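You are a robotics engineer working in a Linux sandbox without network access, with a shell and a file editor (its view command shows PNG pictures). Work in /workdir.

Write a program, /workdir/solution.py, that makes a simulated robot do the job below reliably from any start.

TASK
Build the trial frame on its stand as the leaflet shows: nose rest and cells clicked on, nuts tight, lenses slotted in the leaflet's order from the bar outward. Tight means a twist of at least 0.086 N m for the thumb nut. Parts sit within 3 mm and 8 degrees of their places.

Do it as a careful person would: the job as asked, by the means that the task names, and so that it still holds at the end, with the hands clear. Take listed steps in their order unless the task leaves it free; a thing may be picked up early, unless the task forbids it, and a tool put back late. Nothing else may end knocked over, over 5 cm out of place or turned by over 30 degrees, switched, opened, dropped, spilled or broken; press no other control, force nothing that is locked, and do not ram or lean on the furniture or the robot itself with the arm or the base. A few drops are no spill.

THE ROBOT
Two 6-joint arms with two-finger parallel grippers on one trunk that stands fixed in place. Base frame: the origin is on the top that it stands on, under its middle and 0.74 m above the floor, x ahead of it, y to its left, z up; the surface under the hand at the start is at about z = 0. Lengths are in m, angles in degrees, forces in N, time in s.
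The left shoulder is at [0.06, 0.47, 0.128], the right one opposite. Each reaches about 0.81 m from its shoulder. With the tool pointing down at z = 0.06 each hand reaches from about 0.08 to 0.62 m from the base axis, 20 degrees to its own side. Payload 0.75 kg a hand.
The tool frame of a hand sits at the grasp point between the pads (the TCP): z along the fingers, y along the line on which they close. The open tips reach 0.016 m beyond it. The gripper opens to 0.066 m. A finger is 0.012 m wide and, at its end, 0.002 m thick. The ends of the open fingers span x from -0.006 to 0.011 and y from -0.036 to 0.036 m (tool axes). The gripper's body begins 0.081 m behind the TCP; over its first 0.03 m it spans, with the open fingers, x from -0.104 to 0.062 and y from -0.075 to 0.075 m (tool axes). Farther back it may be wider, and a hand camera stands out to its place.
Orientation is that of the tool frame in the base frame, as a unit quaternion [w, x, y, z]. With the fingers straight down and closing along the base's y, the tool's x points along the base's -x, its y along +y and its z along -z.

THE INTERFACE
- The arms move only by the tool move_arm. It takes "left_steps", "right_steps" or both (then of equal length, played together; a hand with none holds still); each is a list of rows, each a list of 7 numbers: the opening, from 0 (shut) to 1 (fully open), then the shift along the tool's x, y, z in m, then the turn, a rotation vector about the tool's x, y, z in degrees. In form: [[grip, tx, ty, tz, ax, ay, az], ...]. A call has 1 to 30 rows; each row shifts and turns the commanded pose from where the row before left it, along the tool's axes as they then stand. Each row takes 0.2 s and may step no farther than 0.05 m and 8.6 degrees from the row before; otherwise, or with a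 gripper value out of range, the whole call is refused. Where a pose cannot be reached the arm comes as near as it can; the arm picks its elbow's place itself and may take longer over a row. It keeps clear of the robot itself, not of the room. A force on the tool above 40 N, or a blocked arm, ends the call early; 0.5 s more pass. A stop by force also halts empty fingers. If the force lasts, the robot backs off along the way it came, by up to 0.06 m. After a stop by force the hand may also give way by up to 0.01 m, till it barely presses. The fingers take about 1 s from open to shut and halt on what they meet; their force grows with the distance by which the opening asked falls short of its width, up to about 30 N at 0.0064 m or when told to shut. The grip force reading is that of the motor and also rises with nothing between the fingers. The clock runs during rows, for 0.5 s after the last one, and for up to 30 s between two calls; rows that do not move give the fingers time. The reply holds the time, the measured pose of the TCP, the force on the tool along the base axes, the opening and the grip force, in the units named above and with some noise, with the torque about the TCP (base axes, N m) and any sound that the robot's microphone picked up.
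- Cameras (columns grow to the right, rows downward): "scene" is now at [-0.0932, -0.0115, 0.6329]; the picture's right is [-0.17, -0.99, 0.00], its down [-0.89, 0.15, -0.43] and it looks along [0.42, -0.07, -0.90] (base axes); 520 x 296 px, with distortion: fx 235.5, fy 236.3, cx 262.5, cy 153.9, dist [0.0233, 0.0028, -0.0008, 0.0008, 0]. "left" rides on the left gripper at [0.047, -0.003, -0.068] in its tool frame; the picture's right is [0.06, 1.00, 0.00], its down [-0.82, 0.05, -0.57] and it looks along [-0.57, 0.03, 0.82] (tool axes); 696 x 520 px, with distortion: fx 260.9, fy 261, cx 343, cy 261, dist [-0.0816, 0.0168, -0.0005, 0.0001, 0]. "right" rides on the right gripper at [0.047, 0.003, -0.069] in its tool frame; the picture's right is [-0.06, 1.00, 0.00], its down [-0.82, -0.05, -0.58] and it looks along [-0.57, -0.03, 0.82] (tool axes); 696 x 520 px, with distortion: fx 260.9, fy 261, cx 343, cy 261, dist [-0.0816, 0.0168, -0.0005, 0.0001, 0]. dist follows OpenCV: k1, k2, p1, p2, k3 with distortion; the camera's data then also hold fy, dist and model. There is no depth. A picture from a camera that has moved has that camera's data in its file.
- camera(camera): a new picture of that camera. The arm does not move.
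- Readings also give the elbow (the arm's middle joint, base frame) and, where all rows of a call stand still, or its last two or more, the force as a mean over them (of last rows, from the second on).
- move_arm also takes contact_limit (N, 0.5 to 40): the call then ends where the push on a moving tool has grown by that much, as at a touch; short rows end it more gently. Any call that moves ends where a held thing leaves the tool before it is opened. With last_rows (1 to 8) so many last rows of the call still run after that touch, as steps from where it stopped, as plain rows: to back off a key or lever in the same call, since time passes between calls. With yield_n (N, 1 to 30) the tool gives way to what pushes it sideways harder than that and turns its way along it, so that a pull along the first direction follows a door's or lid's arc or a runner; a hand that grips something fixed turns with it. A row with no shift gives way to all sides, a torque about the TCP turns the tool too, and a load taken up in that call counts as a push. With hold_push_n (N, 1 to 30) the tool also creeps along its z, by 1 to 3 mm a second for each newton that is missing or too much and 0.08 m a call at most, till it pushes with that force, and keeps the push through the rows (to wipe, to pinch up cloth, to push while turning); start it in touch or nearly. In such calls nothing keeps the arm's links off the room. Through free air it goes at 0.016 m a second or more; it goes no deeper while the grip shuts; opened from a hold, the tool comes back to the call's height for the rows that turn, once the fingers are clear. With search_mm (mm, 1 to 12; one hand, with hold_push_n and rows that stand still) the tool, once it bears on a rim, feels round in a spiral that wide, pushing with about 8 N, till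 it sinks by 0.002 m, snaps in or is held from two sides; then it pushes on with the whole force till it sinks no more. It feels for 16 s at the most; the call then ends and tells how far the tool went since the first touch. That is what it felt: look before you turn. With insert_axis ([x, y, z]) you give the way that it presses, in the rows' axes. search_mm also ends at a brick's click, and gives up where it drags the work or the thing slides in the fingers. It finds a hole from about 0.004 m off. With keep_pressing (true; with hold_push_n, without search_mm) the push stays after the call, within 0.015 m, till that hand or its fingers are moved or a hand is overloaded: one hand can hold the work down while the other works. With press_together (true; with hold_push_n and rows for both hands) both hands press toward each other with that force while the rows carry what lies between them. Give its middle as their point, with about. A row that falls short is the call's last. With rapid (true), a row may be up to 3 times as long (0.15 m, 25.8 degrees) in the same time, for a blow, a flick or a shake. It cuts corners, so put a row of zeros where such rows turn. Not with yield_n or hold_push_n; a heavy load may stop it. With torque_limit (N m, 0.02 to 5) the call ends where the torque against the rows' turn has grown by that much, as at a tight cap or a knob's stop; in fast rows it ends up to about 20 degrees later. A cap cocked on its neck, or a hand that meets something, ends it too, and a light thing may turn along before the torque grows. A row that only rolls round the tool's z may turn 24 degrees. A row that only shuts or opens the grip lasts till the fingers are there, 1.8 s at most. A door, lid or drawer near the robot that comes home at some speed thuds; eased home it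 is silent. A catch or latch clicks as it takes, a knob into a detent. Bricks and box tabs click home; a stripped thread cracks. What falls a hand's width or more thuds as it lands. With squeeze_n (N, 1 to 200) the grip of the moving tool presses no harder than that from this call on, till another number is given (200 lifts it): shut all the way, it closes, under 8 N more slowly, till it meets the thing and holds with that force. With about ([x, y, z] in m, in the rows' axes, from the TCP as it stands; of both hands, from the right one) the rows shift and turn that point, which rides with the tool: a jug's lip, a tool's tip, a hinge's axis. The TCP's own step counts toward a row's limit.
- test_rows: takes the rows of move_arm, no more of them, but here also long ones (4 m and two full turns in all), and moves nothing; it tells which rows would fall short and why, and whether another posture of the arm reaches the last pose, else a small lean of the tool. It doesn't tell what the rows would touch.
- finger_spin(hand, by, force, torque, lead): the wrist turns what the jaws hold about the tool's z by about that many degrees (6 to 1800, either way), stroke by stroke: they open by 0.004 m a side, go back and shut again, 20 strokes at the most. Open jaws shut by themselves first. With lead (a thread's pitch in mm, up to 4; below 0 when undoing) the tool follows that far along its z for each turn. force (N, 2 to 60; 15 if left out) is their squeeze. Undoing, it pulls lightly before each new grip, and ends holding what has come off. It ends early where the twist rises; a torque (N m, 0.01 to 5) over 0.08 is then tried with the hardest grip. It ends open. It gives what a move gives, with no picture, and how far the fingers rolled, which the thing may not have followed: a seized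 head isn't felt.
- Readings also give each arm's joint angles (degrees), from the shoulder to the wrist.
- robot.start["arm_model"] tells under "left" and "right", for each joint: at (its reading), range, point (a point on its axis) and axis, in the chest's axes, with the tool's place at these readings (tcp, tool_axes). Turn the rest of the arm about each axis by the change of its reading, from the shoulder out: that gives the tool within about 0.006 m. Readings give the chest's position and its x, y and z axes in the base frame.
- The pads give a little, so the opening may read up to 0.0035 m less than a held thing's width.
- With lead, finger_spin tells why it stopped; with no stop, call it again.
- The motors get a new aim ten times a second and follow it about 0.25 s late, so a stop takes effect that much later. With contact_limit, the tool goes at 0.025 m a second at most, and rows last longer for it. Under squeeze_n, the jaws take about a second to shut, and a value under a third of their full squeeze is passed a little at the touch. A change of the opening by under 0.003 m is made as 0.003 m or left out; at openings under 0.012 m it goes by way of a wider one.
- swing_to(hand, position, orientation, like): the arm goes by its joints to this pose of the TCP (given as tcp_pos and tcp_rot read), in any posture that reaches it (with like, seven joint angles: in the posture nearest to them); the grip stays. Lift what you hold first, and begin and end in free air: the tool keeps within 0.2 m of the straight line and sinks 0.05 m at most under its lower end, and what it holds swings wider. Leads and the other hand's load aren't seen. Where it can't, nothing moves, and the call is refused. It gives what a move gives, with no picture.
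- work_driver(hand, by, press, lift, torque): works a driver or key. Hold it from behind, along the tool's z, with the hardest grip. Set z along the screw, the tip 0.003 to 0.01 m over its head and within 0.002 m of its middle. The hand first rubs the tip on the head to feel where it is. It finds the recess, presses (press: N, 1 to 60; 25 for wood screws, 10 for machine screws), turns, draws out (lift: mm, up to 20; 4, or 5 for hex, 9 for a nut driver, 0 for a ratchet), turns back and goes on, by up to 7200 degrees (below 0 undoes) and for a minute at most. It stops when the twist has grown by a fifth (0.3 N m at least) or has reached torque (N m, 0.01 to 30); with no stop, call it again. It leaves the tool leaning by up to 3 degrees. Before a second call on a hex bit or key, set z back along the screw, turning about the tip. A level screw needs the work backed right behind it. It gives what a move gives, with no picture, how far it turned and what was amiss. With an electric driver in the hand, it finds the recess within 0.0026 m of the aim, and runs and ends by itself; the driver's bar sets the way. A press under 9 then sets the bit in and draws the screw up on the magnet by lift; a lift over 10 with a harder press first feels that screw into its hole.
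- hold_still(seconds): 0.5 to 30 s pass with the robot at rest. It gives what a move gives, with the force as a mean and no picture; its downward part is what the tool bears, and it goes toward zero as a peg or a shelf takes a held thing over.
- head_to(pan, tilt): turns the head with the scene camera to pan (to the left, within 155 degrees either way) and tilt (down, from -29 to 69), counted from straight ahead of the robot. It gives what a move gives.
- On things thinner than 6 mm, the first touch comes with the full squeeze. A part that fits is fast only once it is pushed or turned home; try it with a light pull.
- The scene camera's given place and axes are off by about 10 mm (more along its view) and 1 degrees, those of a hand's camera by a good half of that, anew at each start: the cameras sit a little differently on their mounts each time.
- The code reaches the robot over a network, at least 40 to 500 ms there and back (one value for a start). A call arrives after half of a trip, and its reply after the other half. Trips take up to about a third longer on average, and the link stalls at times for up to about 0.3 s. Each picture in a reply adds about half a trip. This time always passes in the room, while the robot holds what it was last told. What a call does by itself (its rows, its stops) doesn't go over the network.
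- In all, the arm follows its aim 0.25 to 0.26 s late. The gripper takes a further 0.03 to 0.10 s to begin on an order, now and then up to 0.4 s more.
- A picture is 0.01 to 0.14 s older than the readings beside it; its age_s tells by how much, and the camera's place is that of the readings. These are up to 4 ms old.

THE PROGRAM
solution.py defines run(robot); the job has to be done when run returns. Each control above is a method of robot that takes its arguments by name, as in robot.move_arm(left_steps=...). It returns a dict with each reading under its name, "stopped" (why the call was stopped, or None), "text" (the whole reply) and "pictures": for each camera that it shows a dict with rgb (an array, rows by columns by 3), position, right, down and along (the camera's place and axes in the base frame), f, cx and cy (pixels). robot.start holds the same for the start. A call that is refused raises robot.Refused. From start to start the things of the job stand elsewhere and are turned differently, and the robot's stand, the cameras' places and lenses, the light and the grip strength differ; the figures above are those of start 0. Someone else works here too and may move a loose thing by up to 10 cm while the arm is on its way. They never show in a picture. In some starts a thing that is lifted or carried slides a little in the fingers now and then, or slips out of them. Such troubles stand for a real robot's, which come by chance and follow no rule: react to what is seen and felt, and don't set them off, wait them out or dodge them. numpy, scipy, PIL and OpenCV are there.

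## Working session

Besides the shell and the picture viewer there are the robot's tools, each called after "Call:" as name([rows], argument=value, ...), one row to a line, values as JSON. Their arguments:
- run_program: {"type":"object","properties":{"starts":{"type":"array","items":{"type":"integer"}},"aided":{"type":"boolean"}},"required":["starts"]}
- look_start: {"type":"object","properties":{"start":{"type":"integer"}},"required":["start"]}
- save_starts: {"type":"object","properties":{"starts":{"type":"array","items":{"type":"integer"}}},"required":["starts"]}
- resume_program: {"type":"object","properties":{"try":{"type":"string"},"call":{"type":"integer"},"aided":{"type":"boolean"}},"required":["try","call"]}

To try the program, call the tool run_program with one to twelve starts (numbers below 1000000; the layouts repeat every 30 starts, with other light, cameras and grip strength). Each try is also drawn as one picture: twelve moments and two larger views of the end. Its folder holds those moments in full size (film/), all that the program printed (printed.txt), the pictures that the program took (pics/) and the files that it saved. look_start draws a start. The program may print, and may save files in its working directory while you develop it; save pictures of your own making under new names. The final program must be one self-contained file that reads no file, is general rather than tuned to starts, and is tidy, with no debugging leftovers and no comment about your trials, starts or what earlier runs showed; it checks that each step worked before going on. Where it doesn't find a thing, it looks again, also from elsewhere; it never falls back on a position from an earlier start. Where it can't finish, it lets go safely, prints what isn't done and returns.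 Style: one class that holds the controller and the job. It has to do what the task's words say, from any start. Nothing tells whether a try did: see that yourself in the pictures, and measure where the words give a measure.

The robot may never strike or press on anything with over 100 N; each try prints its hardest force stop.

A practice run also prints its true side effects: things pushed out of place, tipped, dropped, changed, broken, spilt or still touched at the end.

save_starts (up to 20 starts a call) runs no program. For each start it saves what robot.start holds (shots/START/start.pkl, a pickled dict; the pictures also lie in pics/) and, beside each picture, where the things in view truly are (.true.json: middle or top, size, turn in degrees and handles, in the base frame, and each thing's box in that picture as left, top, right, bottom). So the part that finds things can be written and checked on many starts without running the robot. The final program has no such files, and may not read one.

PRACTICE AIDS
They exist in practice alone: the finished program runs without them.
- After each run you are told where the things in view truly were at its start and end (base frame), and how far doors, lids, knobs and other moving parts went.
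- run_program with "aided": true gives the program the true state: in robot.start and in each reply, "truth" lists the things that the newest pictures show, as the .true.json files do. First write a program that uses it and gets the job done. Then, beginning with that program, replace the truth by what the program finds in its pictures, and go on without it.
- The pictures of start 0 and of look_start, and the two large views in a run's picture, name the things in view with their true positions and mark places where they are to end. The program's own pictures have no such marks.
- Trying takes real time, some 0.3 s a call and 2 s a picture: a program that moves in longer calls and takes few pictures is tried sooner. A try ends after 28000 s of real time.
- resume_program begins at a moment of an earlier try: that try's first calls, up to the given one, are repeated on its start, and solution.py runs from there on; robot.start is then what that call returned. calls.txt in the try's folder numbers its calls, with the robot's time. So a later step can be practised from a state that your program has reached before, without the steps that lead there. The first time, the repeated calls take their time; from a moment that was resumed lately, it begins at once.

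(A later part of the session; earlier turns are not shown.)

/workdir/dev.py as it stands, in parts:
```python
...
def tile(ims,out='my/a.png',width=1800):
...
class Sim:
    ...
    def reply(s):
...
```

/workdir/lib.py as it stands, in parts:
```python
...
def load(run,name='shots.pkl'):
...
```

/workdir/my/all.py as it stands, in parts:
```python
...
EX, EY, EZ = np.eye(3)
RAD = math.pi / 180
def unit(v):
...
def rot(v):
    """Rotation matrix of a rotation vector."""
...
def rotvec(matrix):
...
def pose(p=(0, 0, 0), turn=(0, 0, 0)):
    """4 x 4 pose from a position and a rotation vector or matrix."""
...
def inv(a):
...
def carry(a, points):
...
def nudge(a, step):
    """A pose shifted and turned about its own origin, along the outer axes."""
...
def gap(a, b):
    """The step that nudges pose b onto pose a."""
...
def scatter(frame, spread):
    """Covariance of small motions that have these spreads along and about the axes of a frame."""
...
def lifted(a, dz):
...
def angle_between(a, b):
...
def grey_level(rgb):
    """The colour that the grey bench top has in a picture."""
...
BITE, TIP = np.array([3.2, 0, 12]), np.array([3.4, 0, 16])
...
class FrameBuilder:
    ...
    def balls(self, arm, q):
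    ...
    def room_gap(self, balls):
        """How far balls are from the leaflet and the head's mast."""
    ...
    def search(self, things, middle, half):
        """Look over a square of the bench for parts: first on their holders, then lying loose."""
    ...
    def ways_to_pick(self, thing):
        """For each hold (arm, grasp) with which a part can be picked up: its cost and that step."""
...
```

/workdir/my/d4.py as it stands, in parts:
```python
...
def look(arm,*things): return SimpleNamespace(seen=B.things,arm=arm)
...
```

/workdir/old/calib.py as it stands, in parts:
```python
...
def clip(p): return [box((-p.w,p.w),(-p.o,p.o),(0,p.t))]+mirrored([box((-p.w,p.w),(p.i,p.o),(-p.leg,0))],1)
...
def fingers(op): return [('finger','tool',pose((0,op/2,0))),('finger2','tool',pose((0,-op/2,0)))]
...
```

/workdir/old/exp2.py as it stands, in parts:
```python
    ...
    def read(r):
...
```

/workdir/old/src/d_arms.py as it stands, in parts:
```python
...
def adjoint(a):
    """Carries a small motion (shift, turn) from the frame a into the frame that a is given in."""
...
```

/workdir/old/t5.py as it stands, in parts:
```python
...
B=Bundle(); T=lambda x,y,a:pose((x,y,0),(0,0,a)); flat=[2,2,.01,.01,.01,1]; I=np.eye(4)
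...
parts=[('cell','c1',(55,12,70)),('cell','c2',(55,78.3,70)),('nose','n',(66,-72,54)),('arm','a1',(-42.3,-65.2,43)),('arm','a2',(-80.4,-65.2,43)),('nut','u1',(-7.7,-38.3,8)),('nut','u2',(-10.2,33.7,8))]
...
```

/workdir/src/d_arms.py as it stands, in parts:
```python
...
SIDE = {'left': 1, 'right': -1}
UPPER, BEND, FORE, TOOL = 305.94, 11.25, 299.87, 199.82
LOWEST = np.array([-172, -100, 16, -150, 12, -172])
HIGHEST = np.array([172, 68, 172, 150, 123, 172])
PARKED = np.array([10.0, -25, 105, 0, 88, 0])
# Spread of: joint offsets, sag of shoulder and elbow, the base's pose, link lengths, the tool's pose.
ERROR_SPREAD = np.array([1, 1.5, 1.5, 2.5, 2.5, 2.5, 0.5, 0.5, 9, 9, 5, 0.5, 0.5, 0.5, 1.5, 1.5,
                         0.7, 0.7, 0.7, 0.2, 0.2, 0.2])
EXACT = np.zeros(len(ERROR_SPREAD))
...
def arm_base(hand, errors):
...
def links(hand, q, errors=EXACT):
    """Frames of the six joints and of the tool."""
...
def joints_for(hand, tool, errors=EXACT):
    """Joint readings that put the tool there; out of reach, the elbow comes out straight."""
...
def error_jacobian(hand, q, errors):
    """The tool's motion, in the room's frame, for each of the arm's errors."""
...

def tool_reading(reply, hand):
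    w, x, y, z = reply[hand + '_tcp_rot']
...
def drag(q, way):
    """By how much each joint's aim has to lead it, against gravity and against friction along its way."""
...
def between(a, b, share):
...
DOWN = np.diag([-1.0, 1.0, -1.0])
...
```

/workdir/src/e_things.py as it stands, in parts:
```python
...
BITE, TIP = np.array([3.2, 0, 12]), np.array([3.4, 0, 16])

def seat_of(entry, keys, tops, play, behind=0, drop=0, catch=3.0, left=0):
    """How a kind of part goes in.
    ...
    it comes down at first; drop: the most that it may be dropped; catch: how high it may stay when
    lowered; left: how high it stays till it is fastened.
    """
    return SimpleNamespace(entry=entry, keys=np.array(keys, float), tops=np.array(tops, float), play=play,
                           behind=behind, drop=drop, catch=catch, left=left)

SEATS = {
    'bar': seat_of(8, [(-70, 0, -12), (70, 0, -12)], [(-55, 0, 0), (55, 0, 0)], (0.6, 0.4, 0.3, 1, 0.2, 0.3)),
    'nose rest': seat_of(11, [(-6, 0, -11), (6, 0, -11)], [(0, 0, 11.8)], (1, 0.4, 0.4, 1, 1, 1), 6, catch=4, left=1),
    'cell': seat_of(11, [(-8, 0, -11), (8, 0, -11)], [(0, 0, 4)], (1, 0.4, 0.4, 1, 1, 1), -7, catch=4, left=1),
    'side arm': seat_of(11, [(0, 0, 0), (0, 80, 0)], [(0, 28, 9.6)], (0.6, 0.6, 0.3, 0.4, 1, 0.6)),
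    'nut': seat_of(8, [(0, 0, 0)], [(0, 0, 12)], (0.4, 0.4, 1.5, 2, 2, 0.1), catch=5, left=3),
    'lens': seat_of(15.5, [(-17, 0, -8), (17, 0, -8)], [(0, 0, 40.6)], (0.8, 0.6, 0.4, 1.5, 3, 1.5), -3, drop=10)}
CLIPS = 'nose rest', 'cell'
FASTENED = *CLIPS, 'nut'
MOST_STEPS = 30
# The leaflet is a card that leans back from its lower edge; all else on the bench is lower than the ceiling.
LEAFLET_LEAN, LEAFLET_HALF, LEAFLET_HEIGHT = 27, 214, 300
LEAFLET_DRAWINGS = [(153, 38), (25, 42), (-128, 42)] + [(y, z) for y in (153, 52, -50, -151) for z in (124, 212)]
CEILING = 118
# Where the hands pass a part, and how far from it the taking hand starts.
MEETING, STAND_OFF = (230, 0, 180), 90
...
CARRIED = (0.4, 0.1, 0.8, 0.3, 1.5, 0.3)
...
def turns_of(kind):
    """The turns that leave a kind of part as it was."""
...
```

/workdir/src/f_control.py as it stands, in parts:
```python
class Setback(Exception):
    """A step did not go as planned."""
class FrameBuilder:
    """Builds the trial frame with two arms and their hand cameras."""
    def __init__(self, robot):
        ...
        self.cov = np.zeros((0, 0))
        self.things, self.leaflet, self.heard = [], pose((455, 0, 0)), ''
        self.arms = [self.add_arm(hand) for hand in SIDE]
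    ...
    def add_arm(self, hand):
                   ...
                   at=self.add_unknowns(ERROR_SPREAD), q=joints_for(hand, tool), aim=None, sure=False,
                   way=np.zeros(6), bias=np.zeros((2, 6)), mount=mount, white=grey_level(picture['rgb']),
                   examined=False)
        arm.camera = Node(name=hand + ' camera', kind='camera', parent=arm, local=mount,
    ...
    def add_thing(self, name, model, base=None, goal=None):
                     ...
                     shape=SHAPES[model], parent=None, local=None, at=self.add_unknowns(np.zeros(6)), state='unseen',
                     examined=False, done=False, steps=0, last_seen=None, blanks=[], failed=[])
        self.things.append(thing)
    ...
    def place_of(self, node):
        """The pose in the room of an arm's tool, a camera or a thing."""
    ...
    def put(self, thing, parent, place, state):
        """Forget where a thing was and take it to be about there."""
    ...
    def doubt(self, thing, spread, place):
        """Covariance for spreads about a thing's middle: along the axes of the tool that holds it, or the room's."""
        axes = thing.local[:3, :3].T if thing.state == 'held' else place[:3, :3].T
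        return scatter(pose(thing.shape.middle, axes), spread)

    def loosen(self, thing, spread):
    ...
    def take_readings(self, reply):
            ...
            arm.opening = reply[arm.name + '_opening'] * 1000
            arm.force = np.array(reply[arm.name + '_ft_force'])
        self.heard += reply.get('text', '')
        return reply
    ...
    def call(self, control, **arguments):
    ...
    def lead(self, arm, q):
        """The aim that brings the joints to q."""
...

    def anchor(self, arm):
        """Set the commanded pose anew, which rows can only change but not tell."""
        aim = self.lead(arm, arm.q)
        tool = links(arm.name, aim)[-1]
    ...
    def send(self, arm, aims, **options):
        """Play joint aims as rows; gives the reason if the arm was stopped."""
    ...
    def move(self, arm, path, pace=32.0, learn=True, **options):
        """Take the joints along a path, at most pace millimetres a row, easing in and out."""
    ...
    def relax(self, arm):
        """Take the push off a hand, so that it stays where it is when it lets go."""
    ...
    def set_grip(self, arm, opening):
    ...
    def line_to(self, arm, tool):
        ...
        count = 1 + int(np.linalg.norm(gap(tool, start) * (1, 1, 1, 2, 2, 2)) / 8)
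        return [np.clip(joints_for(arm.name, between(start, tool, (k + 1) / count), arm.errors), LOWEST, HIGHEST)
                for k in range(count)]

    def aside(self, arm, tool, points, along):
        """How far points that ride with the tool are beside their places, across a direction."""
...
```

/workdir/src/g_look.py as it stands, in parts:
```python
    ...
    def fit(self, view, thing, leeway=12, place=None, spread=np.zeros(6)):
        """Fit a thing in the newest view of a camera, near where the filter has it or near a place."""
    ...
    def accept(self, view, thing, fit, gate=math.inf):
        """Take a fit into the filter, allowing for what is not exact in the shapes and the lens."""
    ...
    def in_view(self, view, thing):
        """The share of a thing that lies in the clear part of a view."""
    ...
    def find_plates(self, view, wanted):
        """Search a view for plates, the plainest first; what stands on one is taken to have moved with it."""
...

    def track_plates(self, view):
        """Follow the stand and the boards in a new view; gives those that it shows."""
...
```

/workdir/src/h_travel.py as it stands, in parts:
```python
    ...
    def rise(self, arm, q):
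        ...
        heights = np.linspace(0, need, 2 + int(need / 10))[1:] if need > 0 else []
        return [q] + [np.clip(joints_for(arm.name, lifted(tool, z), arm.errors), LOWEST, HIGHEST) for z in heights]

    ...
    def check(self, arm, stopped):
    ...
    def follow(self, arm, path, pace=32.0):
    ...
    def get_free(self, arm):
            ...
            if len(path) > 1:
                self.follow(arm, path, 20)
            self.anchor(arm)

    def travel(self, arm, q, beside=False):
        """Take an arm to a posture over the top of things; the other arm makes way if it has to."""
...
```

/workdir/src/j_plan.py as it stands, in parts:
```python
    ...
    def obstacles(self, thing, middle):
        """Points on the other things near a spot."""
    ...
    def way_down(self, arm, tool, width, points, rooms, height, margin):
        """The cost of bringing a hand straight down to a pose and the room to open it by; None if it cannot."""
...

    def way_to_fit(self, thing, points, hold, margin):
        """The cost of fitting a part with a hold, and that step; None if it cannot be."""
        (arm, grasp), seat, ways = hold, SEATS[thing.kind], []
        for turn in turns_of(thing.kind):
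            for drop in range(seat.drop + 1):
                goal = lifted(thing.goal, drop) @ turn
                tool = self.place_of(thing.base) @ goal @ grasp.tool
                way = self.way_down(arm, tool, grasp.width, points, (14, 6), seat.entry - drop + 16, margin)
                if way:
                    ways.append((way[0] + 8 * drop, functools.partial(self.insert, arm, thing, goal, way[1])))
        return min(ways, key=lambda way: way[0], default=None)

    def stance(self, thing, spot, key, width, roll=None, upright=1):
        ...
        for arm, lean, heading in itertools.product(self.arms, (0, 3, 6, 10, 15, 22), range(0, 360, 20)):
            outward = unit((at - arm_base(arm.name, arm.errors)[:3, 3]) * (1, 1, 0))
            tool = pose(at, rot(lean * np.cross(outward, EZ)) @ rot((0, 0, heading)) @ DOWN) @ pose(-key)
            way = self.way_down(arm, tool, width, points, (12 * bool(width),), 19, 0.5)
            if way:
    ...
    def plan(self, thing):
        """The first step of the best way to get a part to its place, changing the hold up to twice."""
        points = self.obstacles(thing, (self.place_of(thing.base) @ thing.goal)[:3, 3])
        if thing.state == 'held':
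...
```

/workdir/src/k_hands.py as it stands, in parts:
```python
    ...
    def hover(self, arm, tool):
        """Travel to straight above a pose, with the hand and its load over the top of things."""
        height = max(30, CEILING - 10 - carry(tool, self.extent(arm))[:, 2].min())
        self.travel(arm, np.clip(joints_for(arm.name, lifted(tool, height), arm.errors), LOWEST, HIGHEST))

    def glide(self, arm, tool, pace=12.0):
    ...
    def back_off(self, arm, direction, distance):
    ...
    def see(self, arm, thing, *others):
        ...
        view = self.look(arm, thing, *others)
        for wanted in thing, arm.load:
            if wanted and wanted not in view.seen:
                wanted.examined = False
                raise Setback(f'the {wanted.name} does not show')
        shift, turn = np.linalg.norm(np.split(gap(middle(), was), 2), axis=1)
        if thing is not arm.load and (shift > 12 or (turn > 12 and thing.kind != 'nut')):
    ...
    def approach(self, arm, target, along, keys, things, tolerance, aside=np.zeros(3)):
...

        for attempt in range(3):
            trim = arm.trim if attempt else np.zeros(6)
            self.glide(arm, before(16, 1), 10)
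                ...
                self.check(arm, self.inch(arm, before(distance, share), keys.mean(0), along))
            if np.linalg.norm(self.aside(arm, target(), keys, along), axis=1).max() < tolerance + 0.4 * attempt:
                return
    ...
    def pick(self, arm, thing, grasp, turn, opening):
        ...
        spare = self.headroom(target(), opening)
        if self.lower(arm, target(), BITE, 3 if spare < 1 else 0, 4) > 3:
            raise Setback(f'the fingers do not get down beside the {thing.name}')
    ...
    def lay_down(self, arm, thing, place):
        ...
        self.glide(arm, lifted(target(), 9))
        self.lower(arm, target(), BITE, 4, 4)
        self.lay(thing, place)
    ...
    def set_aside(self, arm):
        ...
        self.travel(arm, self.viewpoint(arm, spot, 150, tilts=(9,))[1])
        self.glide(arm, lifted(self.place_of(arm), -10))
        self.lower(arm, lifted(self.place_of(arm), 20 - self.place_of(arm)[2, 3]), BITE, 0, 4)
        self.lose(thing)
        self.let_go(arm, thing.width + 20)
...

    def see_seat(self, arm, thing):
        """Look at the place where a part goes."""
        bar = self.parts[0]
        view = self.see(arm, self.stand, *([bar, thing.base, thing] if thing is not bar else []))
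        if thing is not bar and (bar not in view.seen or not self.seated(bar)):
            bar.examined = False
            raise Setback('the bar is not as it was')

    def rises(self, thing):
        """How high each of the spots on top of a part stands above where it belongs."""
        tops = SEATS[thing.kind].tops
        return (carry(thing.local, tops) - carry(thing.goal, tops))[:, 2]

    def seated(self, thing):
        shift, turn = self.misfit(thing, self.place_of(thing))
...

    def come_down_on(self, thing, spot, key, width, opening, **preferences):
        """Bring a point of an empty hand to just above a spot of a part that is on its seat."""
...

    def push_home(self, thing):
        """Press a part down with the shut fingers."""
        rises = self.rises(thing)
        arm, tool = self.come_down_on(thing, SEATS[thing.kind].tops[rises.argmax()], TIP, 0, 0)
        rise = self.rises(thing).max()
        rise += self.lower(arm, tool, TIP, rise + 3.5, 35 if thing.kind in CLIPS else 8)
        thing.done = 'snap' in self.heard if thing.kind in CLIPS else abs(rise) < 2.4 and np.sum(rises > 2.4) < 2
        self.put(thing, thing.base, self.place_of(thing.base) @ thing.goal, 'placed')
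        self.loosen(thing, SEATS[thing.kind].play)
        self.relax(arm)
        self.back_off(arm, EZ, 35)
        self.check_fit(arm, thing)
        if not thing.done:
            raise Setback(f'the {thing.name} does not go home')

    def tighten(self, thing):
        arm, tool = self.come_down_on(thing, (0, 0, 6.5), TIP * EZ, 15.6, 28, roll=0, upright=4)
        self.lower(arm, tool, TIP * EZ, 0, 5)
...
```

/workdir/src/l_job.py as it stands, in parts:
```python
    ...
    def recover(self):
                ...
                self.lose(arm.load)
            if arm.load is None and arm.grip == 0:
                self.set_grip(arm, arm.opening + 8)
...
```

```bash
cd /workdir && rm -rf old/src_ctx4 && cp -r src old/src_ctx4 && cat > my/ed.py <<'E'
def sub(f,a,b,n=1):
    p='/workdir/src/'+f if not f.startswith(('x_','t','dev','my/')) else '/workdir/'+f
    s=open(p).read(); assert s.count(a)==n,(f,a,s.count(a)); open(p,'w').write(s.replace(a,b))
def fn(f,name,new):
    "replace a def (method or function) by new text; empty text deletes it"
    import re
    p='/workdir/src/'+f; s=open(p).read()
    m=re.search(r'^( *)(@functools.cache\n)?def '+name+r'\(.*?(?=^\1(?:def |# --|@|class |[A-Z_]+ = |# [A-Z])|^def |\Z)',s,re.S|re.M); assert m,(f,name)
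    tail=m[0][len(m[0].rstrip('\n')):]
    open(p,'w').write(s[:m.start()]+(new.strip('\n')+tail if new.strip() else '')+s[m.end():])
E
python - <<'E'
exec(open('/workdir/my/ed.py').read())
sub('d_arms.py',"LOWEST = np.array([-172, -100, 16, -150, 12, -172])","LOWEST = np.array([-172, -100, 27, -150, 12, -172])")
sub('d_arms.py',"PARKED = np.array([10.0, -25, 105, 0, 88, 0])\n","PARKED = np.array([10.0, -25, 105, 0, 88, 0])\n# Newton metres by which each joint resists a turn of one degree.\nSTIFFNESS = np.array([1.1, 6.7, 5.7, 0.25, 0.94, 0.26])\n")
sub('d_arms.py',"def tool_reading(reply, hand):",'''def yielding(hand, q, point, force):
    """By how much the joints' aims have to lead them for a point of the tool to push with a force."""
    at = carry(links(hand, q)[-1], point)
    slope = (adjoint(pose(-at)) @ error_jacobian(hand, q, EXACT))[:3, :6]
    return force @ slope / (1000 * RAD) / STIFFNESS


def leaning(hand, tool, pivot, lean):
    """A pose of the tool turned about a point in the room, so that the fingers point away from the shoulder."""
    axis = unit(np.cross(pivot - arm_base(hand, EXACT)[:3, 3], EZ))
    return pose(pivot, lean * axis) @ pose(-pivot) @ tool


def tool_reading(reply, hand):''')
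# control
sub('f_control.py','''        axes = thing.local[:3, :3].T if thing.state == 'held' else place[:3, :3].T
        return scatter(pose(thing.shape.middle, axes), spread)''','''        axes = {'held': thing.local, 'placed': np.eye(4)}.get(thing.state, place)
        return scatter(pose(thing.shape.middle, axes[:3, :3].T), spread)''')
sub('f_control.py','''"""Covariance for spreads about a thing's middle: along the axes of the tool that holds it, or the room's."""''','''"""Covariance for spreads about a thing's middle, along the tool's axes, its seat's or the room's."""''')
sub('f_control.py','''    def anchor(self, arm):
        """Set the commanded pose anew, which rows can only change but not tell."""
        aim = self.lead(arm, arm.q)''','''    def posture(self, arm, tool):
        """The joints for a pose of the tool. To reach farther, the hand leans about its fingertips or its load."""
        pivot = carry(tool @ arm.load.local, arm.load.shape.middle) if arm.load else carry(tool, BITE)
        for lean in np.arange(0, 30, 0.5):
            q = joints_for(arm.name, leaning(arm.name, tool, pivot, lean), arm.errors)
            if q[2] >= LOWEST[2] and q[4] <= HIGHEST[4]:
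                break
        return np.clip(q, LOWEST, HIGHEST)

    def anchor(self, arm):
        """Set the commanded pose anew, which rows can only change but not tell."""
        aim = self.lead(arm, self.posture(arm, self.place_of(arm)))''')
fn('f_control.py','inch','''
    def inch(self, arm, tool, key, along):
        """One short stage of an approach along a direction; gives the reason if the arm was stopped.

        It makes up for what the last stage missed at a key point of the tool.
        """
        def joints(place):
            return self.posture(arm, place @ pose(-key))

        here, last, goal = (place @ pose(key) for place in (
            self.place_of(arm), links(arm.name, arm.wanted, arm.errors)[-1], tool))
        shift, turn = np.split(gap(last, here), 2)
        miss = np.r_[shift - 0.7 * along * (shift @ along), along * (turn @ along)]
        arm.trim = arm.trim + 0.5 * miss
        arm.way = np.clip((joints(nudge(here, miss + gap(goal, last))) - arm.q) / 0.08, -1, 1)
        start, end = joints(nudge(last, arm.trim)), joints(nudge(goal, arm.trim))
        arm.wanted = joints(goal)
        return self.send(arm, [q + drag(q, arm.way) + arm.offset for q in ((start + 2 * end) / 3, end)])

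    def roll(self, arm, angle, rest=0):
        """Turn a hand about its own axis and then keep it still for some rows."""
        count = 1 + int(abs(angle) / 23.9)
        rows = [[arm.grip, 0, 0, 0, 0, 0, angle / count]] * count + [[arm.grip, 0, 0, 0, 0, 0, 0]] * rest
        stopped = self.call('move_arm', **{arm.name + '_steps': rows})['stopped']
        arm.aim, arm.sure = arm.aim - SIDE[arm.name] * angle * np.eye(6)[5], arm.sure and not stopped
        self.check(arm, stopped)
''')
sub('f_control.py','''        return [np.clip(joints_for(arm.name, between(start, tool, (k + 1) / count), arm.errors), LOWEST, HIGHEST)
                for k in range(count)]''','''        return [self.posture(arm, between(start, tool, (k + 1) / count)) for k in range(count)]''')
sub('f_control.py',"            arm.force = np.array(reply[arm.name + '_ft_force'])\n","            arm.force, arm.torque = (np.array(reply[arm.name + key]) for key in ('_ft_force', '_torque'))\n")
sub('f_control.py',"way=np.zeros(6), bias=np.zeros((2, 6)), mount=mount, white=grey_level(picture['rgb']),\n                   examined=False)","way=np.zeros(6), bias=np.zeros((2, 6)), mount=mount, white=grey_level(picture['rgb']),\n                   examined=False)")
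# travel
sub('h_travel.py',"return [q] + [np.clip(joints_for(arm.name, lifted(tool, z), arm.errors), LOWEST, HIGHEST) for z in heights]","return [q] + [self.posture(arm, lifted(tool, z)) for z in heights]")
sub('h_travel.py',"                self.follow(arm, path, 20)\n            self.anchor(arm)","                self.move(arm, path, 20, learn=False)\n            self.anchor(arm)")
sub('k_hands.py',"self.travel(arm, np.clip(joints_for(arm.name, lifted(tool, height), arm.errors), LOWEST, HIGHEST))","self.travel(arm, self.posture(arm, lifted(tool, height)))")
sub('j_plan.py','''            outward = unit((at - arm_base(arm.name, arm.errors)[:3, 3]) * (1, 1, 0))
            tool = pose(at, rot(lean * np.cross(outward, EZ)) @ rot((0, 0, heading)) @ DOWN) @ pose(-key)
''','''            tool = leaning(arm.name, pose(at, rot((0, 0, heading)) @ DOWN) @ pose(-key), at, lean)
''')
# plates
fn('g_look.py','track_plates','''
    def track_plate(self, view, plate):
        """Follow a plate that may have been nudged, from a hand that may be a little off; tells whether it shows."""
        self.loosen(plate, (0.15, 0.15, 0, 0, 0, 0.05))
        near = self.fit(view, plate)
        far = self.fit(view, plate, spread=(3, 3, 2, 0.7, 0.7, 1)) if near.count > 200 else near
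        plain = near.support > 0.45 + 15 / (near.count + 1) and near.count > 70 + near.reach ** 2
        if plain and near.support > far.support - 0.04 and self.accept(view, plate, near, 30):
            return True
        if far is near or far.support < 0.45 + 30 / (far.count + 1):
            return False
        tool = np.arange(view.arm.at.stop - 6, view.arm.at.stop)
        self.cov[tool, tool] += 4 * ERROR_SPREAD[-6:] ** 2
        self.loosen(plate, (3, 3, 0, 0, 0, 1))
        return self.accept(view, plate, far, 40)

    def track_plates(self, view):
        """Follow the stand and the boards in a new view; gives those that it shows."""
        seen, missing = [], [plate for plate in self.plates if plate.state == 'unseen']
        for plate in sorted((p for p in self.plates if p not in missing), key=lambda p: -self.in_view(view, p)):
            share = self.in_view(view, plate)
            if share > 0.08 and self.track_plate(view, plate):
                seen.append(plate)
            elif share > 0.3:
                missing.append(plate)
        return seen + self.find_plates(view, missing)
''')
E
grep -n "def track_plate" -A3 src/g_look.py | head; tail -5 src/g_look.py
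```

```text
103:    def track_plate(self, view, plate):
104-        """Follow a plate that may have been nudged, from a hand that may be a little off; tells whether it shows."""
105-        self.loosen(plate, (0.15, 0.15, 0, 0, 0, 0.05))
106-        near = self.fit(view, plate)
--
118:    def track_plates(self, view):
119-        """Follow the stand and the boards in a new view; gives those that it shows."""
120-        seen, missing = [], [plate for plate in self.plates if plate.state == 'unseen']
121-        for plate in sorted((p for p in self.plates if p not in missing), key=lambda p: -self.in_view(view, p)):
        """The best fit of a thing that lies loose between two corners."""
        edges = [edge_maps(view, [outline(view, t.shape, inv(view.pose) @ self.place_of(t), step=1.5)
                                  for t in self.things if t is not thing and t.state != 'unseen']) for view in views]
        return self.best_fit(views, thing, sweep(views, edges, thing.shape, self.rests_of(thing), low, high, 24),
                             (3, 3, 2, 7, 7, 8))
```

```bash
cd /workdir && python - <<'E'
exec(open('/workdir/my/ed.py').read())
sub('f_control.py',"""        axes = {'held': thing.local, 'placed': np.eye(4)}.get(thing.state, place)
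""","""        axes = thing.local if thing.state == 'held' else np.eye(4) if thing.state == 'placed' else place
""")
fn('f_control.py','roll','''
    def roll(self, arm, opening, angle):
        """Set the grip and then turn the hand about its own axis."""
        arm.grip, count = opening / 66, 1 + int(abs(angle) / 23.9)
        rows = [[arm.grip, 0, 0, 0, 0, 0, turn] for turn in [0] + [angle / count] * count]
        stopped = self.call('move_arm', **{arm.name + '_steps': rows})['stopped']
        arm.aim = arm.aim - SIDE[arm.name] * angle * np.eye(6)[5]
        if stopped:
            arm.aim, arm.sure = arm.q, False
        self.check(arm, stopped)
''')
sub('f_control.py',"examined=False, done=False, steps=0, last_seen=None, blanks=[], failed=[])","examined=False, done=False, steps=0, misses=0, last_seen=None, blanks=[], failed=[])")
sub('f_control.py',"self.things, self.leaflet, self.heard = [], pose((455, 0, 0)), ''","self.things, self.leaflet, self.heard, self.touched = [], pose((455, 0, 0)), '', False")
# seats
sub('e_things.py',"def seat_of(entry, keys, tops, play, behind=0, drop=0, catch=3.0, left=0):","def seat_of(entry, keys, tops, play, behind=0, drop=0, catch=3.0, left=0, heed=(1, 1, 1)):")
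sub('e_things.py',"lowered; left: how high it stays till it is fastened.","lowered; left: how high it stays till it is fastened; heed: how much its turn about each axis counts.")
sub('e_things.py',"behind=behind, drop=drop, catch=catch, left=left)","behind=behind, drop=drop, catch=catch, left=left, heed=heed)")
sub('e_things.py',"[(-55, 0, 0), (55, 0, 0)], (0.6, 0.4, 0.3, 1, 0.2, 0.3)),","[(-55, 0, 0), (55, 0, 0)], (0.6, 0.4, 0.3, 1, 0.2, 0.3),\n                   heed=(0.4, 1, 1)),")
sub('e_things.py',"catch=5, left=3),","catch=6, left=4.2, heed=(1, 1, 0)),")
sub('e_things.py',"MOST_STEPS = 30\n","""MOST_STEPS = 30
# Where a part is aimed beside its seat, after it has not gone in so many times.
DITHER = [(0, 0), (0, 0), (0, 0.9), (0, -0.9), (1.3, 0), (-1.3, 0)]
# The width of a nut, and the twist that the wrist has to read on it: what makes it tight, with a margin, and friction.
NUT_WIDTH, TIGHT = 15.6, 0.2
""")
fn('i_find.py','misfit','''
    def goal_of(self, thing):
        """The pose in the room at which a part belongs. A side arm lies level, however the bar rolls in its pockets."""
        goal = self.place_of(thing.base) @ thing.goal
        if thing.kind == 'side arm':
            return pose(carry(goal, 8 * EZ) - 8 * EZ, self.place_of(self.stand)[:3, :3])
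        return goal

    def misfit(self, thing, place):
        """By how much a part at a place is off its seat: the shift of its middle, and its turn."""
        off = inv(self.goal_of(thing) @ pose(thing.shape.middle)) @ place @ pose(thing.shape.middle)
        return off[:3, 3], np.linalg.norm(rotvec(off) * SEATS[thing.kind].heed)
''')
fn('j_plan.py','way_to_fit','''
    def way_to_fit(self, thing, points, hold, margin):
        """The cost of fitting a part with a hold, and that step; None if it cannot be."""
        (arm, grasp), seat, ways = hold, SEATS[thing.kind], []
        for turn, drop in itertools.product(turns_of(thing.kind), range(seat.drop + 1)):
            tool = self.goal_of(thing) @ lifted(turn, drop) @ grasp.tool
            way = self.way_down(arm, tool, grasp.width, points, (14, 6), seat.entry - drop + 16, margin)
            if way:
                ways.append((way[0] + 8 * drop, functools.partial(self.insert, arm, thing, lifted(turn, drop), way[1])))
        return min(ways, key=lambda way: way[0], default=None)
''')
fn('j_plan.py','stance','''
    def stance(self, thing, spot, key, width, upright):
        """The best arm and pose, in the frame of a part's seat, to put a point of an empty hand on a spot."""
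        seat = self.goal_of(thing) @ pose(self.rises(thing).max() * EZ)
        at = carry(seat, spot)
        points, ways = self.obstacles(thing, at), []
        for arm, lean, heading in itertools.product(self.arms, (0, 2, 4, 7, 10, 15, 22), range(0, 360, 20)):
            tool = leaning(arm.name, pose(at, rot((0, 0, heading)) @ DOWN) @ pose(-key), at, lean)
            way = self.way_down(arm, tool, width, points, (10 * bool(width),), 8, 0.5)
            if way:
                cost = way[0] + upright * lean + np.abs(joints_for(arm.name, tool, arm.errors) - arm.q).sum() / 30
                ways.append((cost, len(ways), arm, inv(seat) @ tool))
        if not ways:
            raise Setback(f'no hand gets at the {thing.name}')
        return min(ways)[2:]
''')
sub('j_plan.py',"points = self.obstacles(thing, (self.place_of(thing.base) @ thing.goal)[:3, 3])","points = self.obstacles(thing, self.goal_of(thing)[:3, 3])")
sub('k_hands.py','''        for wanted in thing, arm.load:
            if wanted and wanted not in view.seen:
''','''        for wanted in thing, arm.load:
            # A lens in the hand is seen edge on, if at all; the fingers' opening vouches for it.
            felt = wanted and wanted is arm.load and wanted.kind == 'lens' and abs(arm.opening - arm.bite) < 0.7
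            if wanted and wanted not in view.seen and not felt:
''')
sub('k_hands.py',"        for attempt in range(3):\n            trim","        for attempt in range(4):\n            trim")
sub('k_hands.py',"tolerance + 0.4 * attempt","tolerance + 0.25 * attempt")
fn('k_hands.py','lower','''
    def lower(self, arm, tool, key, depth, up=EZ):
        """Go on down to some depth below a pose, or till the hand bears on something or a clip snaps.

        Gives how high above the pose the key point of the tool stays.
        """
        def height(place):
            return (carry(place, key) - carry(tool, key)) @ up

        asked, here = height(links(arm.name, arm.wanted, arm.errors)[-1]), height(self.place_of(arm))
        arm.free, self.touched = arm.force, True
        while here > 0.4 - depth and asked > here - 9 and 'snap' not in self.heard:
            asked -= np.clip(here + depth, 0.8, 3)
            stopped = self.inch(arm, pose(asked * up) @ tool, key, -up)
            last, here = here, height(self.place_of(arm))
            self.note('lower', float(asked), float(here), arm.force, FrameBuilder.aside(self, arm, tool, key[None], up)[0])
            if stopped or ((arm.force - arm.free) @ up > 6 and last - here < 0.8):
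                break
        return here

    def press(self, arm, key, most, travel):
        """Press down ever harder, with no push to the side, till a clip snaps or the hand has sunk by some way."""
        def height():
            return carry(self.place_of(arm), key)[2]

        top = height()
        for _ in range(16):
            spare = most - np.linalg.norm(arm.force)
            if spare < 0 or height() < top - travel or 'snap' in self.heard or not arm.sure:
                break
            more = np.r_[0.5 * (arm.force - arm.free)[:2], -min(4, spare + 1.5)]
            self.send(arm, [arm.aim + yielding(arm.name, arm.q, key, more)])
            self.note('press', float(height() - top), arm.force)
''')
sub('k_hands.py',"if self.lower(arm, target(), BITE, 3 if spare < 1 else 0, 4) > 3:","if self.lower(arm, target(), BITE, 3 if spare < 1 else 0) > 3:")
sub('k_hands.py',"self.lower(arm, target(), BITE, 4, 4)","self.lower(arm, target(), BITE, 4)")
sub('k_hands.py','''        self.glide(arm, lifted(self.place_of(arm), -10))
        self.lower(arm, lifted(self.place_of(arm), 20 - self.place_of(arm)[2, 3]), BITE, 0, 4)
''','''        tool = lifted(self.place_of(arm), 19 - self.place_of(arm)[2, 3])
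        self.glide(arm, lifted(tool, min(2 * thing.shape.radius, CEILING - 30)))
        self.lower(arm, tool, BITE, 0)
''')
fn('k_hands.py','see_seat','''
    def see_seat(self, arm, thing):
        """Look at the place where a part goes. The bar is free to roll a little in its pockets."""
        bar = self.parts[0]
        if thing is bar:
            self.see(arm, self.stand)
            return
        self.loosen(bar, (0.1, 0.2, 0, 1.5, 0, 0))
        view = self.see(arm, self.stand, thing.base, bar, thing)
        sound = self.seated(bar) if bar in view.seen else self.fit(view, bar).count < 200
        if self.touched and not sound:
            bar.examined = self.touched = False
            raise Setback('the bar is not as it was')
''')
fn('k_hands.py','rises','''
    def rises(self, thing):
        """How high each of the spots on top of a part stands above where it belongs."""
        tops = SEATS[thing.kind].tops
        return (carry(inv(self.goal_of(thing)) @ self.place_of(thing), tops) - tops)[:, 2]
''')
fn('k_hands.py','insert','''
    def expect_seated(self, thing, height):
        self.put(thing, thing.base, self.goal_of(thing) @ pose(height * EZ), 'placed')
        self.loosen(thing, SEATS[thing.kind].play)

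    def insert(self, arm, thing, offset, opening):
        """Bring the part in the hand onto its seat, or to an offset from that, and let it go."""
        seat, beside = SEATS[thing.kind], DITHER[thing.misses % len(DITHER)]
        entry = seat.entry - offset[2, 3]

        def target(height=0.0):
            return self.goal_of(thing) @ pose((*beside, height)) @ offset @ inv(thing.local)

        self.hover(arm, target(entry))
        self.loosen(thing, CARRIED)
        self.see_seat(arm, thing)
        keys, (_, back, up) = carry(thing.local, seat.keys), self.goal_of(thing)[:3, :3].T
        self.approach(arm, lambda: target(entry + 1.5), -up, keys, [self.stand, thing.base], 0.8, seat.behind * back)
        height = self.lower(arm, target(), keys.mean(0), 0 if seat.drop else 3, up)
        if height > seat.catch:
            self.loosen(thing, CARRIED)
            self.look(arm, thing.base)
            height = gap(self.place_of(thing), self.goal_of(thing) @ offset)[:3] @ up
        if height > seat.catch:
            thing.misses += 1
            raise Setback(f'the {thing.name} does not go in')
        over_seat = np.linalg.norm(carry(inv(thing.local), BITE)[:2]) < 5
        if thing.kind in CLIPS and over_seat and angle_between(self.place_of(arm)[:3, 2], -EZ) < 20:
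            self.press(arm, carry(thing.local, (0, 0, 0)), 24, 3.5)
        thing.done = thing.kind in CLIPS and 'snap' in self.heard
        self.expect_seated(thing, 0 if thing.done else seat.left)
        self.let_go(arm, opening)
        self.check_fit(arm, thing)
''')
fn('k_hands.py','come_down_on','''
    def come_down_on(self, thing, spot, key, width, opening, upright):
        """Bring a point of an empty hand to just above a spot of a part that is on its seat."""
        arm, local = self.stance(thing, spot, key, width, upright)

        def target(height=0.0):
            return self.goal_of(thing) @ pose((height + self.rises(thing).max()) * EZ) @ local

        arm.grip = opening / 66
        self.hover(arm, target())
        self.see_seat(arm, thing)
        self.approach(arm, lambda: target(3), -EZ, key[None], [self.stand, thing.base, thing], 0.8)
        return arm, target()
''')
fn('k_hands.py','push_home','''
    def push_home(self, thing):
        """Press a part down with the shut fingers."""
        rises = self.rises(thing)
        arm, tool = self.come_down_on(thing, SEATS[thing.kind].tops[rises.argmax()], TIP, 0, 0, 1)
        rise = self.rises(thing).max()
        rise += self.lower(arm, tool, TIP, rise + 3.5)
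        if thing.kind in CLIPS:
            self.press(arm, TIP, 36, rise + 3)
        thing.done = 'snap' in self.heard if thing.kind in CLIPS else abs(rise) < 2.4 and np.sum(rises > 2.4) < 2
        self.expect_seated(thing, 0)
        self.relax(arm)
        self.back_off(arm, EZ, 35)
        self.check_fit(arm, thing)
        if not thing.done:
            raise Setback(f'the {thing.name} does not go home')
''')
fn('k_hands.py','tighten','''
    def roll_range(self, arm):
        """By how much a hand can turn about its own axis, against the clock and with it."""
        def clear(angle):
            q = arm.q - SIDE[arm.name] * angle * np.eye(6)[5]
            return abs(q[5]) < 160 and self.room_gap(self.balls(arm, q)) > 3

        return [max([0, *itertools.takewhile(clear, range(0, 400 * way, 8 * way))], key=abs) for way in (-1, 1)]

    def twist_on(self, arm):
        """The twist that a hand puts on what it holds, with the clock."""
        return -arm.torque @ links(arm.name, arm.q)[-1][:3, 2]

    def tighten(self, thing):
        """Run a nut down by some strokes with a light grip; once it is down, tighten it with a firm one."""
        arm, tool = self.come_down_on(thing, (0, 0, 6), TIP * EZ, NUT_WIDTH, NUT_WIDTH + 10, 4)
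        strokes = np.clip(round(self.rises(thing).max() / 0.58), 1, 3)
        self.lower(arm, tool, TIP * EZ, 0)
        self.relax(arm)
        back, forth = self.roll_range(arm)
        self.roll(arm, NUT_WIDTH + 10, back)
        for _ in range(strokes):
            self.roll(arm, NUT_WIDTH - 2.5, forth - back)
            self.note('stroke', float(forth - back), float(arm.opening), f'{self.twist_on(arm):.3f}', arm.force, (inv(tool) @ self.place_of(arm) @ pose(TIP * EZ))[:3, 3] - TIP * EZ)
            if not NUT_WIDTH - 4 < arm.opening < NUT_WIDTH + 2:
                thing.examined = False
                raise Setback(f'the {thing.name} is not between the fingers')
            self.roll(arm, NUT_WIDTH + 10, back - forth)
        self.roll(arm, NUT_WIDTH + 10, -back - 20)
        twists = []
        while strokes == 1 and len(twists) < 25 and not thing.done:
            self.roll(arm, 0, 1.5)
            twists.append(self.twist_on(arm))
            self.note('twist', f'{twists[-1]:.3f}', float(arm.q[5] - arm.aim[5]), float(arm.opening))
            thing.done = sum(twists[-2:]) > 2 * TIGHT
        self.set_grip(arm, NUT_WIDTH + 10)
        self.expect_seated(thing, max(0, self.rises(thing).max() - 0.58 * strokes))
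        self.back_off(arm, EZ, 25)
        self.check_fit(arm, thing)
''')
sub('l_job.py',"            if arm.load is None and arm.grip == 0:","            if arm.load is None and 66 * arm.grip < arm.opening - 0.5:")
E
sed -n '/def check_fit/,/^$/p' src/k_hands.py; grep -n "insert\|way_to_fit" t5.py t7.py my/d4.py | head; cat t5.py my/d4.py
```

```text
    def check_fit(self, arm, thing):
        """See how a part sits once the hand has left it."""
        view = self.look(arm, thing.base, thing)
        self.note('sits', thing in view.seen, *self.misfit(thing, self.place_of(thing)), self.rises(thing))
        thing.examined = thing.done or (thing in view.seen and self.in_seat(thing, self.place_of(thing)))
        if thing.examined and thing.kind not in FASTENED and self.seated(thing):
            thing.done = True

t5.py:12:            a=st.args; n='pick' if len(a)==5 else 'hand_over' if a[0] is th else 'lay_down' if st.func==B.lay_down else 'insert'
t7.py:7:    pts=B.obstacles(th,(B.place_of(th.base)@th.goal)[:3,3]); En={h:w[0] for h in itertools.product(B.arms,grasps_of(th.model,th.kind)) if (w:=B.way_to_fit(th,pts,h,1))}
exec(open('dev.py').read())
exec(open('x_log.py').read())
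os.chdir('my')
def lean(T): return round(angle_between(T[:3,2],-EZ))
def rehearse(B):
    out=[]
    for th in B.parts:
        o=th.name.split()[-1][:4] if th.kind!='lens' else th.name[:3]; o+=':'; t=time.time()
        for k in range(8):
            try: st=FrameBuilder.plan(B,th)
            except Setback as e: o+='NOWAY'; break
            a=st.args; n='pick' if len(a)==5 else 'hand_over' if a[0] is th else 'lay_down' if st.func==B.lay_down else 'insert'
            if n=='pick':
                arm,_,g,turn,w=a; P=B.place_of(th)@turn; T=P@g.tool; o+=f'{arm.name[0].upper()}{lean(T)}'
            elif n=='hand_over':
                _,g,P=a; arm=B.other(th.parent); o+=f'>H'
            elif n=='lay_down':
                arm,_,P=a; o+=f'>T{lean(P@inv(th.local))} '; B.lay(th,P); continue
            else:
                arm,_,G=a; o+=f'>{lean(B.place_of(th.base)@G@inv(th.local))}'+(f'd{G[2,3]-th.goal[2,3]:.0f}' if th.kind=='lens' else ''); break
            B.put(th,arm,B.place_of(arm)@inv(g.tool),'held'); th.width=g.width
        B.put(th,th.base,B.place_of(th.base)@th.goal,'placed'); out.append(o+(f'({time.time()-t:.0f}s)' if time.time()-t>4 else ''))
    return ' '.join(out)
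if __name__=='__main__':
  for s in [int(a) for a in sys.argv[1:]]:
    B=Logged(Sim(s),open(f'scene{s}.pkl','rb').read()); print(s,B.stand.local[:2,3].round(),round(yaw_of(B.stand.local)),rehearse(B),flush=True)
# dry run of the handling code on the kinematic stand-in, with looks faked
exec(open('dev.py').read()); exec(open('x_log.py').read()); os.chdir('my')
s=int(sys.argv[1]); S=Sim(s); B=Logged(S,open(f'scene{s}.pkl','rb').read()); B.heard=''
for t in B.things: t.done=False; t.steps=0; t.examined=True
for a in B.arms: a.examined=True
def look(arm,*things): return SimpleNamespace(seen=B.things,arm=arm)
B.look=look; th0=B.take_hold
def take_hold(arm,thing,grasp):
    S.op[arm.name]=grasp.width; sg=B.set_grip; B.set_grip=lambda *a:None; arm.grip=grasp.width/66; arm.opening=grasp.width; th0(arm,thing,grasp); B.set_grip=sg
B.take_hold=take_hold; B.aside=lambda *a:np.zeros((1,3))
ph=B.push_home
def push_home(t):
    try: ph(t)
    except Setback: t.done=True
B.push_home=push_home
def spin(a,t): t.done=True
B.spin=spin; SKIP=8; B.work()
```

```bash
cd /workdir && python - <<'E'
exec(open('/workdir/my/ed.py').read())
sub('k_hands.py',"        self.roll(arm, NUT_WIDTH + 10, -back - 20)\n","")
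sub('t5.py',"arm,_,G=a; o+=f'>{lean(B.place_of(th.base)@G@inv(th.local))}'+(f'd{G[2,3]-th.goal[2,3]:.0f}' if th.kind=='lens' else ''); break","arm,_,G,_=a; o+=f'>{lean(B.goal_of(th)@G@inv(th.local))}'+(f'd{G[2,3]:.0f}' if th.kind=='lens' else ''); break")
sub('t5.py',"    return ' '.join(out)","""        if th.kind in CLIPS+('nut',):
            try: arm,L=B.stance(th,(0,0,6),TIP*EZ,15.6,4) if th.kind=='nut' else B.stance(th,SEATS[th.kind].tops[0],TIP,0,1); out[-1]+=f'p{lean(L)}'*(lean(L)>0)
            except Setback: out[-1]+='NOSTANCE'
    return ' '.join(out)""")
sub('t5.py',"print(s,B.stand","B.touched=False; [setattr(t,'misses',0) for t in B.things]; print(s,B.stand")
sub('t5.py',"        for k in range(8):","        if th.state=='unseen': out.append(o+'UNSEEN'); B.put(th,th.base,B.goal_of(th),'placed'); continue\n        for k in range(8):")
E
for s in 5 7 8 10 11 13 14; do cp runs/019_start$s/scene.pkl my/scene$s.pkl; done; cp runs/019_start46/scene.pkl my/scene16.pkl
export OMP_NUM_THREADS=1 OPENBLAS_NUM_THREADS=1; (python t5.py 0 1 2 3 4 5 6 7 8 9 > my/o1.txt 2>&1 & python t5.py 10 11 12 13 14 16 19 20 21 24 > my/o2.txt 2>&1; wait); cat my/o1.txt my/o2.txt | sed -E 's/\([0-9]+s\)//g'
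```

```text
0 [290.  13.] 15 bar:R0>0 rest:NOWAY cell:L0>0 cell:L3>H>H>0 arm:L1>0 arm:L1>0 nut:L9>0 nut:L3>0 red:R3>0d7 bla:R4>0d7 yel:R3>0d7 blu:R3>0d7 gre:R3>0d7 whi:R3>0d7
1 [237. -29.] -12 bar:R1>0 rest:L19>T21 R36>60 cell:L0>0 cell:NOWAY arm:L1>0 arm:L1>0 nut:L4>0 nut:L15>T15 L45>45 red:R3>0d7 bla:R3>0d7 yel:R6>0d7 blu:R3>0d7 gre:R6>0d7 whi:R3>0d7
2 [344.  16.] 77 bar:R15>15 rest:L48>45p2 cell:L15>15 cell:L1>0 arm:L18>15 arm:L1>0 nut:L16>15 nut:L6>0 red:R4>0d7 bla:R18>15d8 yel:R3>0d7 blu:R18>15d9 gre:R4>0d7 whi:R18>15d9
3 [347.  19.] 74 bar:R15>15 rest:NOWAYp2 cell:L2>H>H>30 cell:L12>H>H>0 arm:L16>15 arm:L0>0 nut:L15>15 nut:L2>0 red:R4>0d7 bla:R15>15d8 yel:R3>0d7 blu:R18>15d9 gre:R3>0d7 whi:R19>15d9
4 [236.  22.] -158 bar:R1>0 rest:L7>T6 R51>45 cell:L3>H>H>0 cell:L1>H>H>0 arm:L1>0 arm:L0>0 nut:L1>0 nut:L2>0 red:R12>15d8 bla:NOWAY yel:R13>15d8 blu:R3>0d7 gre:R17>15d8 whi:R3>0d7
5 [253.  24.] -172 bar:R1>0 rest:L1>T9 L51>45 cell:L1>0 cell:L1>0 arm:L1>0 arm:L1>0 nut:L1>0 nut:L0>T0 L45>45 red:R12>15d8 bla:R4>0d7 yel:R11>15d8 blu:R3>0d7 gre:R26>30d9 whi:R4>0d7
6 [242. -76.] 156 bar:R3>0 rest:L2>T6 L51>45 cell:L15>15 cell:L4>H>0 arm:L29>30 arm:L14>0 nut:L16>15 nut:L3>0 red:R4>0d7 bla:R2>0d7 yel:R3>0d7 blu:R3>0d7 gre:R3>0d7 whi:R3>0d7
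7 [313.  16.] -88 bar:R1>0 rest:L1>T9 R51>45 cell:L1>0 cell:L0>H>0 arm:L1>0 arm:L29>30 nut:L0>0 nut:L15>15 red:R3>0d7 bla:R4>0d7 yel:R4>0d7 blu:R4>0d7 gre:R3>0d7 whi:R4>0d7
8 [243.  27.] 174 bar:R0>0 rest:L6>T6 R51>45 cell:L0>0 cell:L0>H>0 arm:L0>0 arm:L1>0 nut:L2>0 nut:L2>0 red:R11>15d8 bla:R4>0d7 yel:R27>30d9 blu:R12>15d8 gre:R26>30d9 whi:R26>30d9
9 [223. -30.] -174 bar:R1>0 rest:NOWAY cell:L18>H>0 cell:L13>H>0 arm:L13>15 arm:L1>0 nut:NOWAY nut:L1>0 red:R4>0d7 bla:R3>0d7 yel:R4>0d7 blu:R3>0d7 gre:R3>0d7 whi:R3>0d7
10 [263. -29.] 85 bar:R1>0 rest:L7>T6 L36>60 cell:L15>15 cell:L0>0 arm:L31>30 arm:L2>0 nut:L14>15 nut:L2>0 red:R4>0d7 bla:R4>0d7 yel:R4>0d7 blu:R4>0d7 gre:R4>0d7 whi:R3>0d7
11 [329.  15.] -90 bar:R1>0 rest:L13>T9 R36>60 cell:L1>0 cell:L13>H>H>0 arm:L1>0 arm:L29>30 nut:L1>0 nut:L14>15 red:R4>0d7 bla:R4>0d7 yel:R4>0d7 blu:R4>0d7 gre:R4>0d7 whi:R4>0d7
12 [320.  12.] -10 bar:R1>0 rest:NOWAY cell:L0>0 cell:L2>H>H>15 arm:L1>0 arm:NOWAY nut:L4>0 nut:L7>15 red:R4>0d7 bla:R3>0d7 yel:R3>0d7 blu:R3>0d7 gre:R3>0d7 whi:R3>0d7
13 [300.  34.] 172 bar:R30>30 rest:L5>T6 L51>45 cell:L1>0 cell:L0>H>30 arm:L14>15 arm:L2>0 nut:L0>0 nut:NOWAY red:L49>H>H>0d7 bla:L19>15d8 yel:NOWAY blu:L34>30d9 gre:L49>H>H>0d7 whi:NOWAY
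14 [307.  21.] -86 bar:R2>0 rest:L7>T6 R51>45 cell:L0>H>H>0 cell:NOWAY arm:L1>0 arm:L29>30 nut:L2>0 nut:L2>T0 R30>60 red:R3>0d7 bla:R4>0d7 yel:R4>0d7 blu:R3>0d7 gre:R4>0d7 whi:R3>0d7
16 [294.  32.] 92 bar:R15>15 rest:L0>0 cell:L1>0 cell:L0>0 arm:L1>0 arm:L1>0 nut:L15>15 nut:L2>0 red:R4>0d7 bla:R19>15d8 yel:R4>0d7 blu:R19>15d9 gre:R4>0d7 whi:R19>15d9
19 [333.  26.] 6 bar:R2>0 rest:NOWAY cell:L0>0 cell:L2>H>15p2 arm:L1>0 arm:L5>0 nut:L1>0 nut:NOWAYp4 red:R3>0d7 bla:R3>0d7 yel:R2>0d7 blu:R3>0d7 gre:R3>0d7 whi:R3>0d7
20 [335.   9.] -92 bar:R1>0 rest:NOWAY cell:L19>H>H>0 cell:L16>H>0 arm:L2>0 arm:L38>30 nut:L14>0 nut:L7>15 red:R4>0d7 bla:R3>0d7 yel:R4>0d7 blu:R3>0d7 gre:R8>0d7 whi:R3>0d7
21 [283. -38.] -93 bar:R2>0 rest:NOWAY cell:L0>0 cell:L15>15 arm:L1>0 arm:L13>H>15 nut:L3>0 nut:L18>15 red:R3>0d7 bla:R3>0d7 yel:R4>0d7 blu:R3>0d7 gre:R4>0d7 whi:R3>0d7
24 [316.  26.] -29 bar:R1>0 rest:L1>0 cell:L0>0 cell:L1>0 arm:L2>0 arm:L7>15 nut:L1>0 nut:L17>15 red:R4>0d7 bla:R3>0d7 yel:R4>0d7 blu:R3>0d7 gre:R4>0d7 whi:R3>0d7
```

```bash
cd /workdir && cat > t9.py <<'E'
# t9.py scene:partindex ... : top view around a part, with the counts of picks
exec(open('dev.py').read()); exec(open('x_log.py').read()); os.chdir('my'); ims=[]
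for a in sys.argv[1:]:
    s,k=map(int,a.split(':')); B=Logged(Sim(s),open(f'scene{s}.pkl','rb').read()); th=B.parts[k]
    for t in B.parts[:k]: B.put(t,t.base,B.goal_of(t),'placed')
    c=carry(B.place_of(th),th.shape.middle); im=np.full((300,300,3),235,np.uint8); S=[(carry(B.place_of(t),x),t) for t in B.things if t.state!='unseen' for x in t.shape.solids]
    for p,t in sorted(S,key=lambda p:p[0][:,2].max()):
        px=np.int32((150-(p[:,[1,0]]-c[[1,0]])*1.6)*8); g=int(220-p[:,2].max()*2.3)
        cv2.fillConvexPoly(im,cv2.convexHull(px),(0,g//2,255) if t is th else (g,g,g) if t in B.plates else (255,g,g//2),cv2.LINE_AA,3)
    W=B.ways_to_pick(th); cv2.putText(im,f'{a} {th.name} {len(W)}',(3,14),0,0.45,(0,120,0),1); ims.append(im)
    print(a,th.name,c.round(),'up',B.place_of(th)[2,:3].round(2),'picks',len(W),sorted({tuple(carry(g.tool,BITE).round().astype(int).tolist()) for _,g in W}))
tile(ims,'a.png',1530)
E
python t9.py 0:1 3:1 9:1 12:1 19:1 20:1 21:1 1:3 14:3 9:6 13:7 19:7 12:5 4:9 13:10
```

```text
0:1 nose rest [225. 168.  11.] up [ 1.  -0.  -0.3] picks 10 [(0, 0, -2), (2, 0, -2), (2, 0, -1)]
3:1 nose rest [193. 207.  11.] up [ 0.  -0.9 -0.3] picks 39 [(0, -3, 1), (0, 0, 1), (0, 3, 1)]
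9:1 nose rest [228. 114.  12.] up [ 1.  -0.1  0. ] picks 0 []
12:1 nose rest [410. 250.  16.] up [ 1.  -0.2 -0.1] picks 1 [(2, 0, -2)]
19:1 nose rest [306. 263.  17.] up [ 1.   0.  -0.1] picks 1 [(2, 0, -2)]
20:1 nose rest [304. 135.   9.] up [ 1.   0.1 -0.1] picks 0 []
21:1 nose rest [319. 201.  17.] up [ 1.   0.  -0.1] picks 0 []
1:3 right cell [482. 130.  23.] up [-0.9 -0.2 -0.3] picks 0 []
14:3 right cell [337. 155.  18.] up [-0.2  0.8 -0.6] picks 0 []
9:6 left nut [345. 114.   9.] up [0. 0. 1.] picks 0 []
13:7 right nut [203. 299.   6.] up [ 0.  0. -1.] picks 12 [(0, 0, 5)]
19:7 right nut [243. 150.   7.] up [ 0.1 -0.1 -1. ] picks 1 [(0, 0, 5)]
12:5 right side arm [490. 324.  10.] up [-1.   0.  -0.3] picks 0 []
4:9 black lens [ 247. -225.   38.] up [-0.   0.1  1. ] picks 0 []
13:10 yellow lens [ 256. -267.   38.] up [0.1 0.  1. ] picks 31 [(0, 0, 26), (0, 0, 38)]
```

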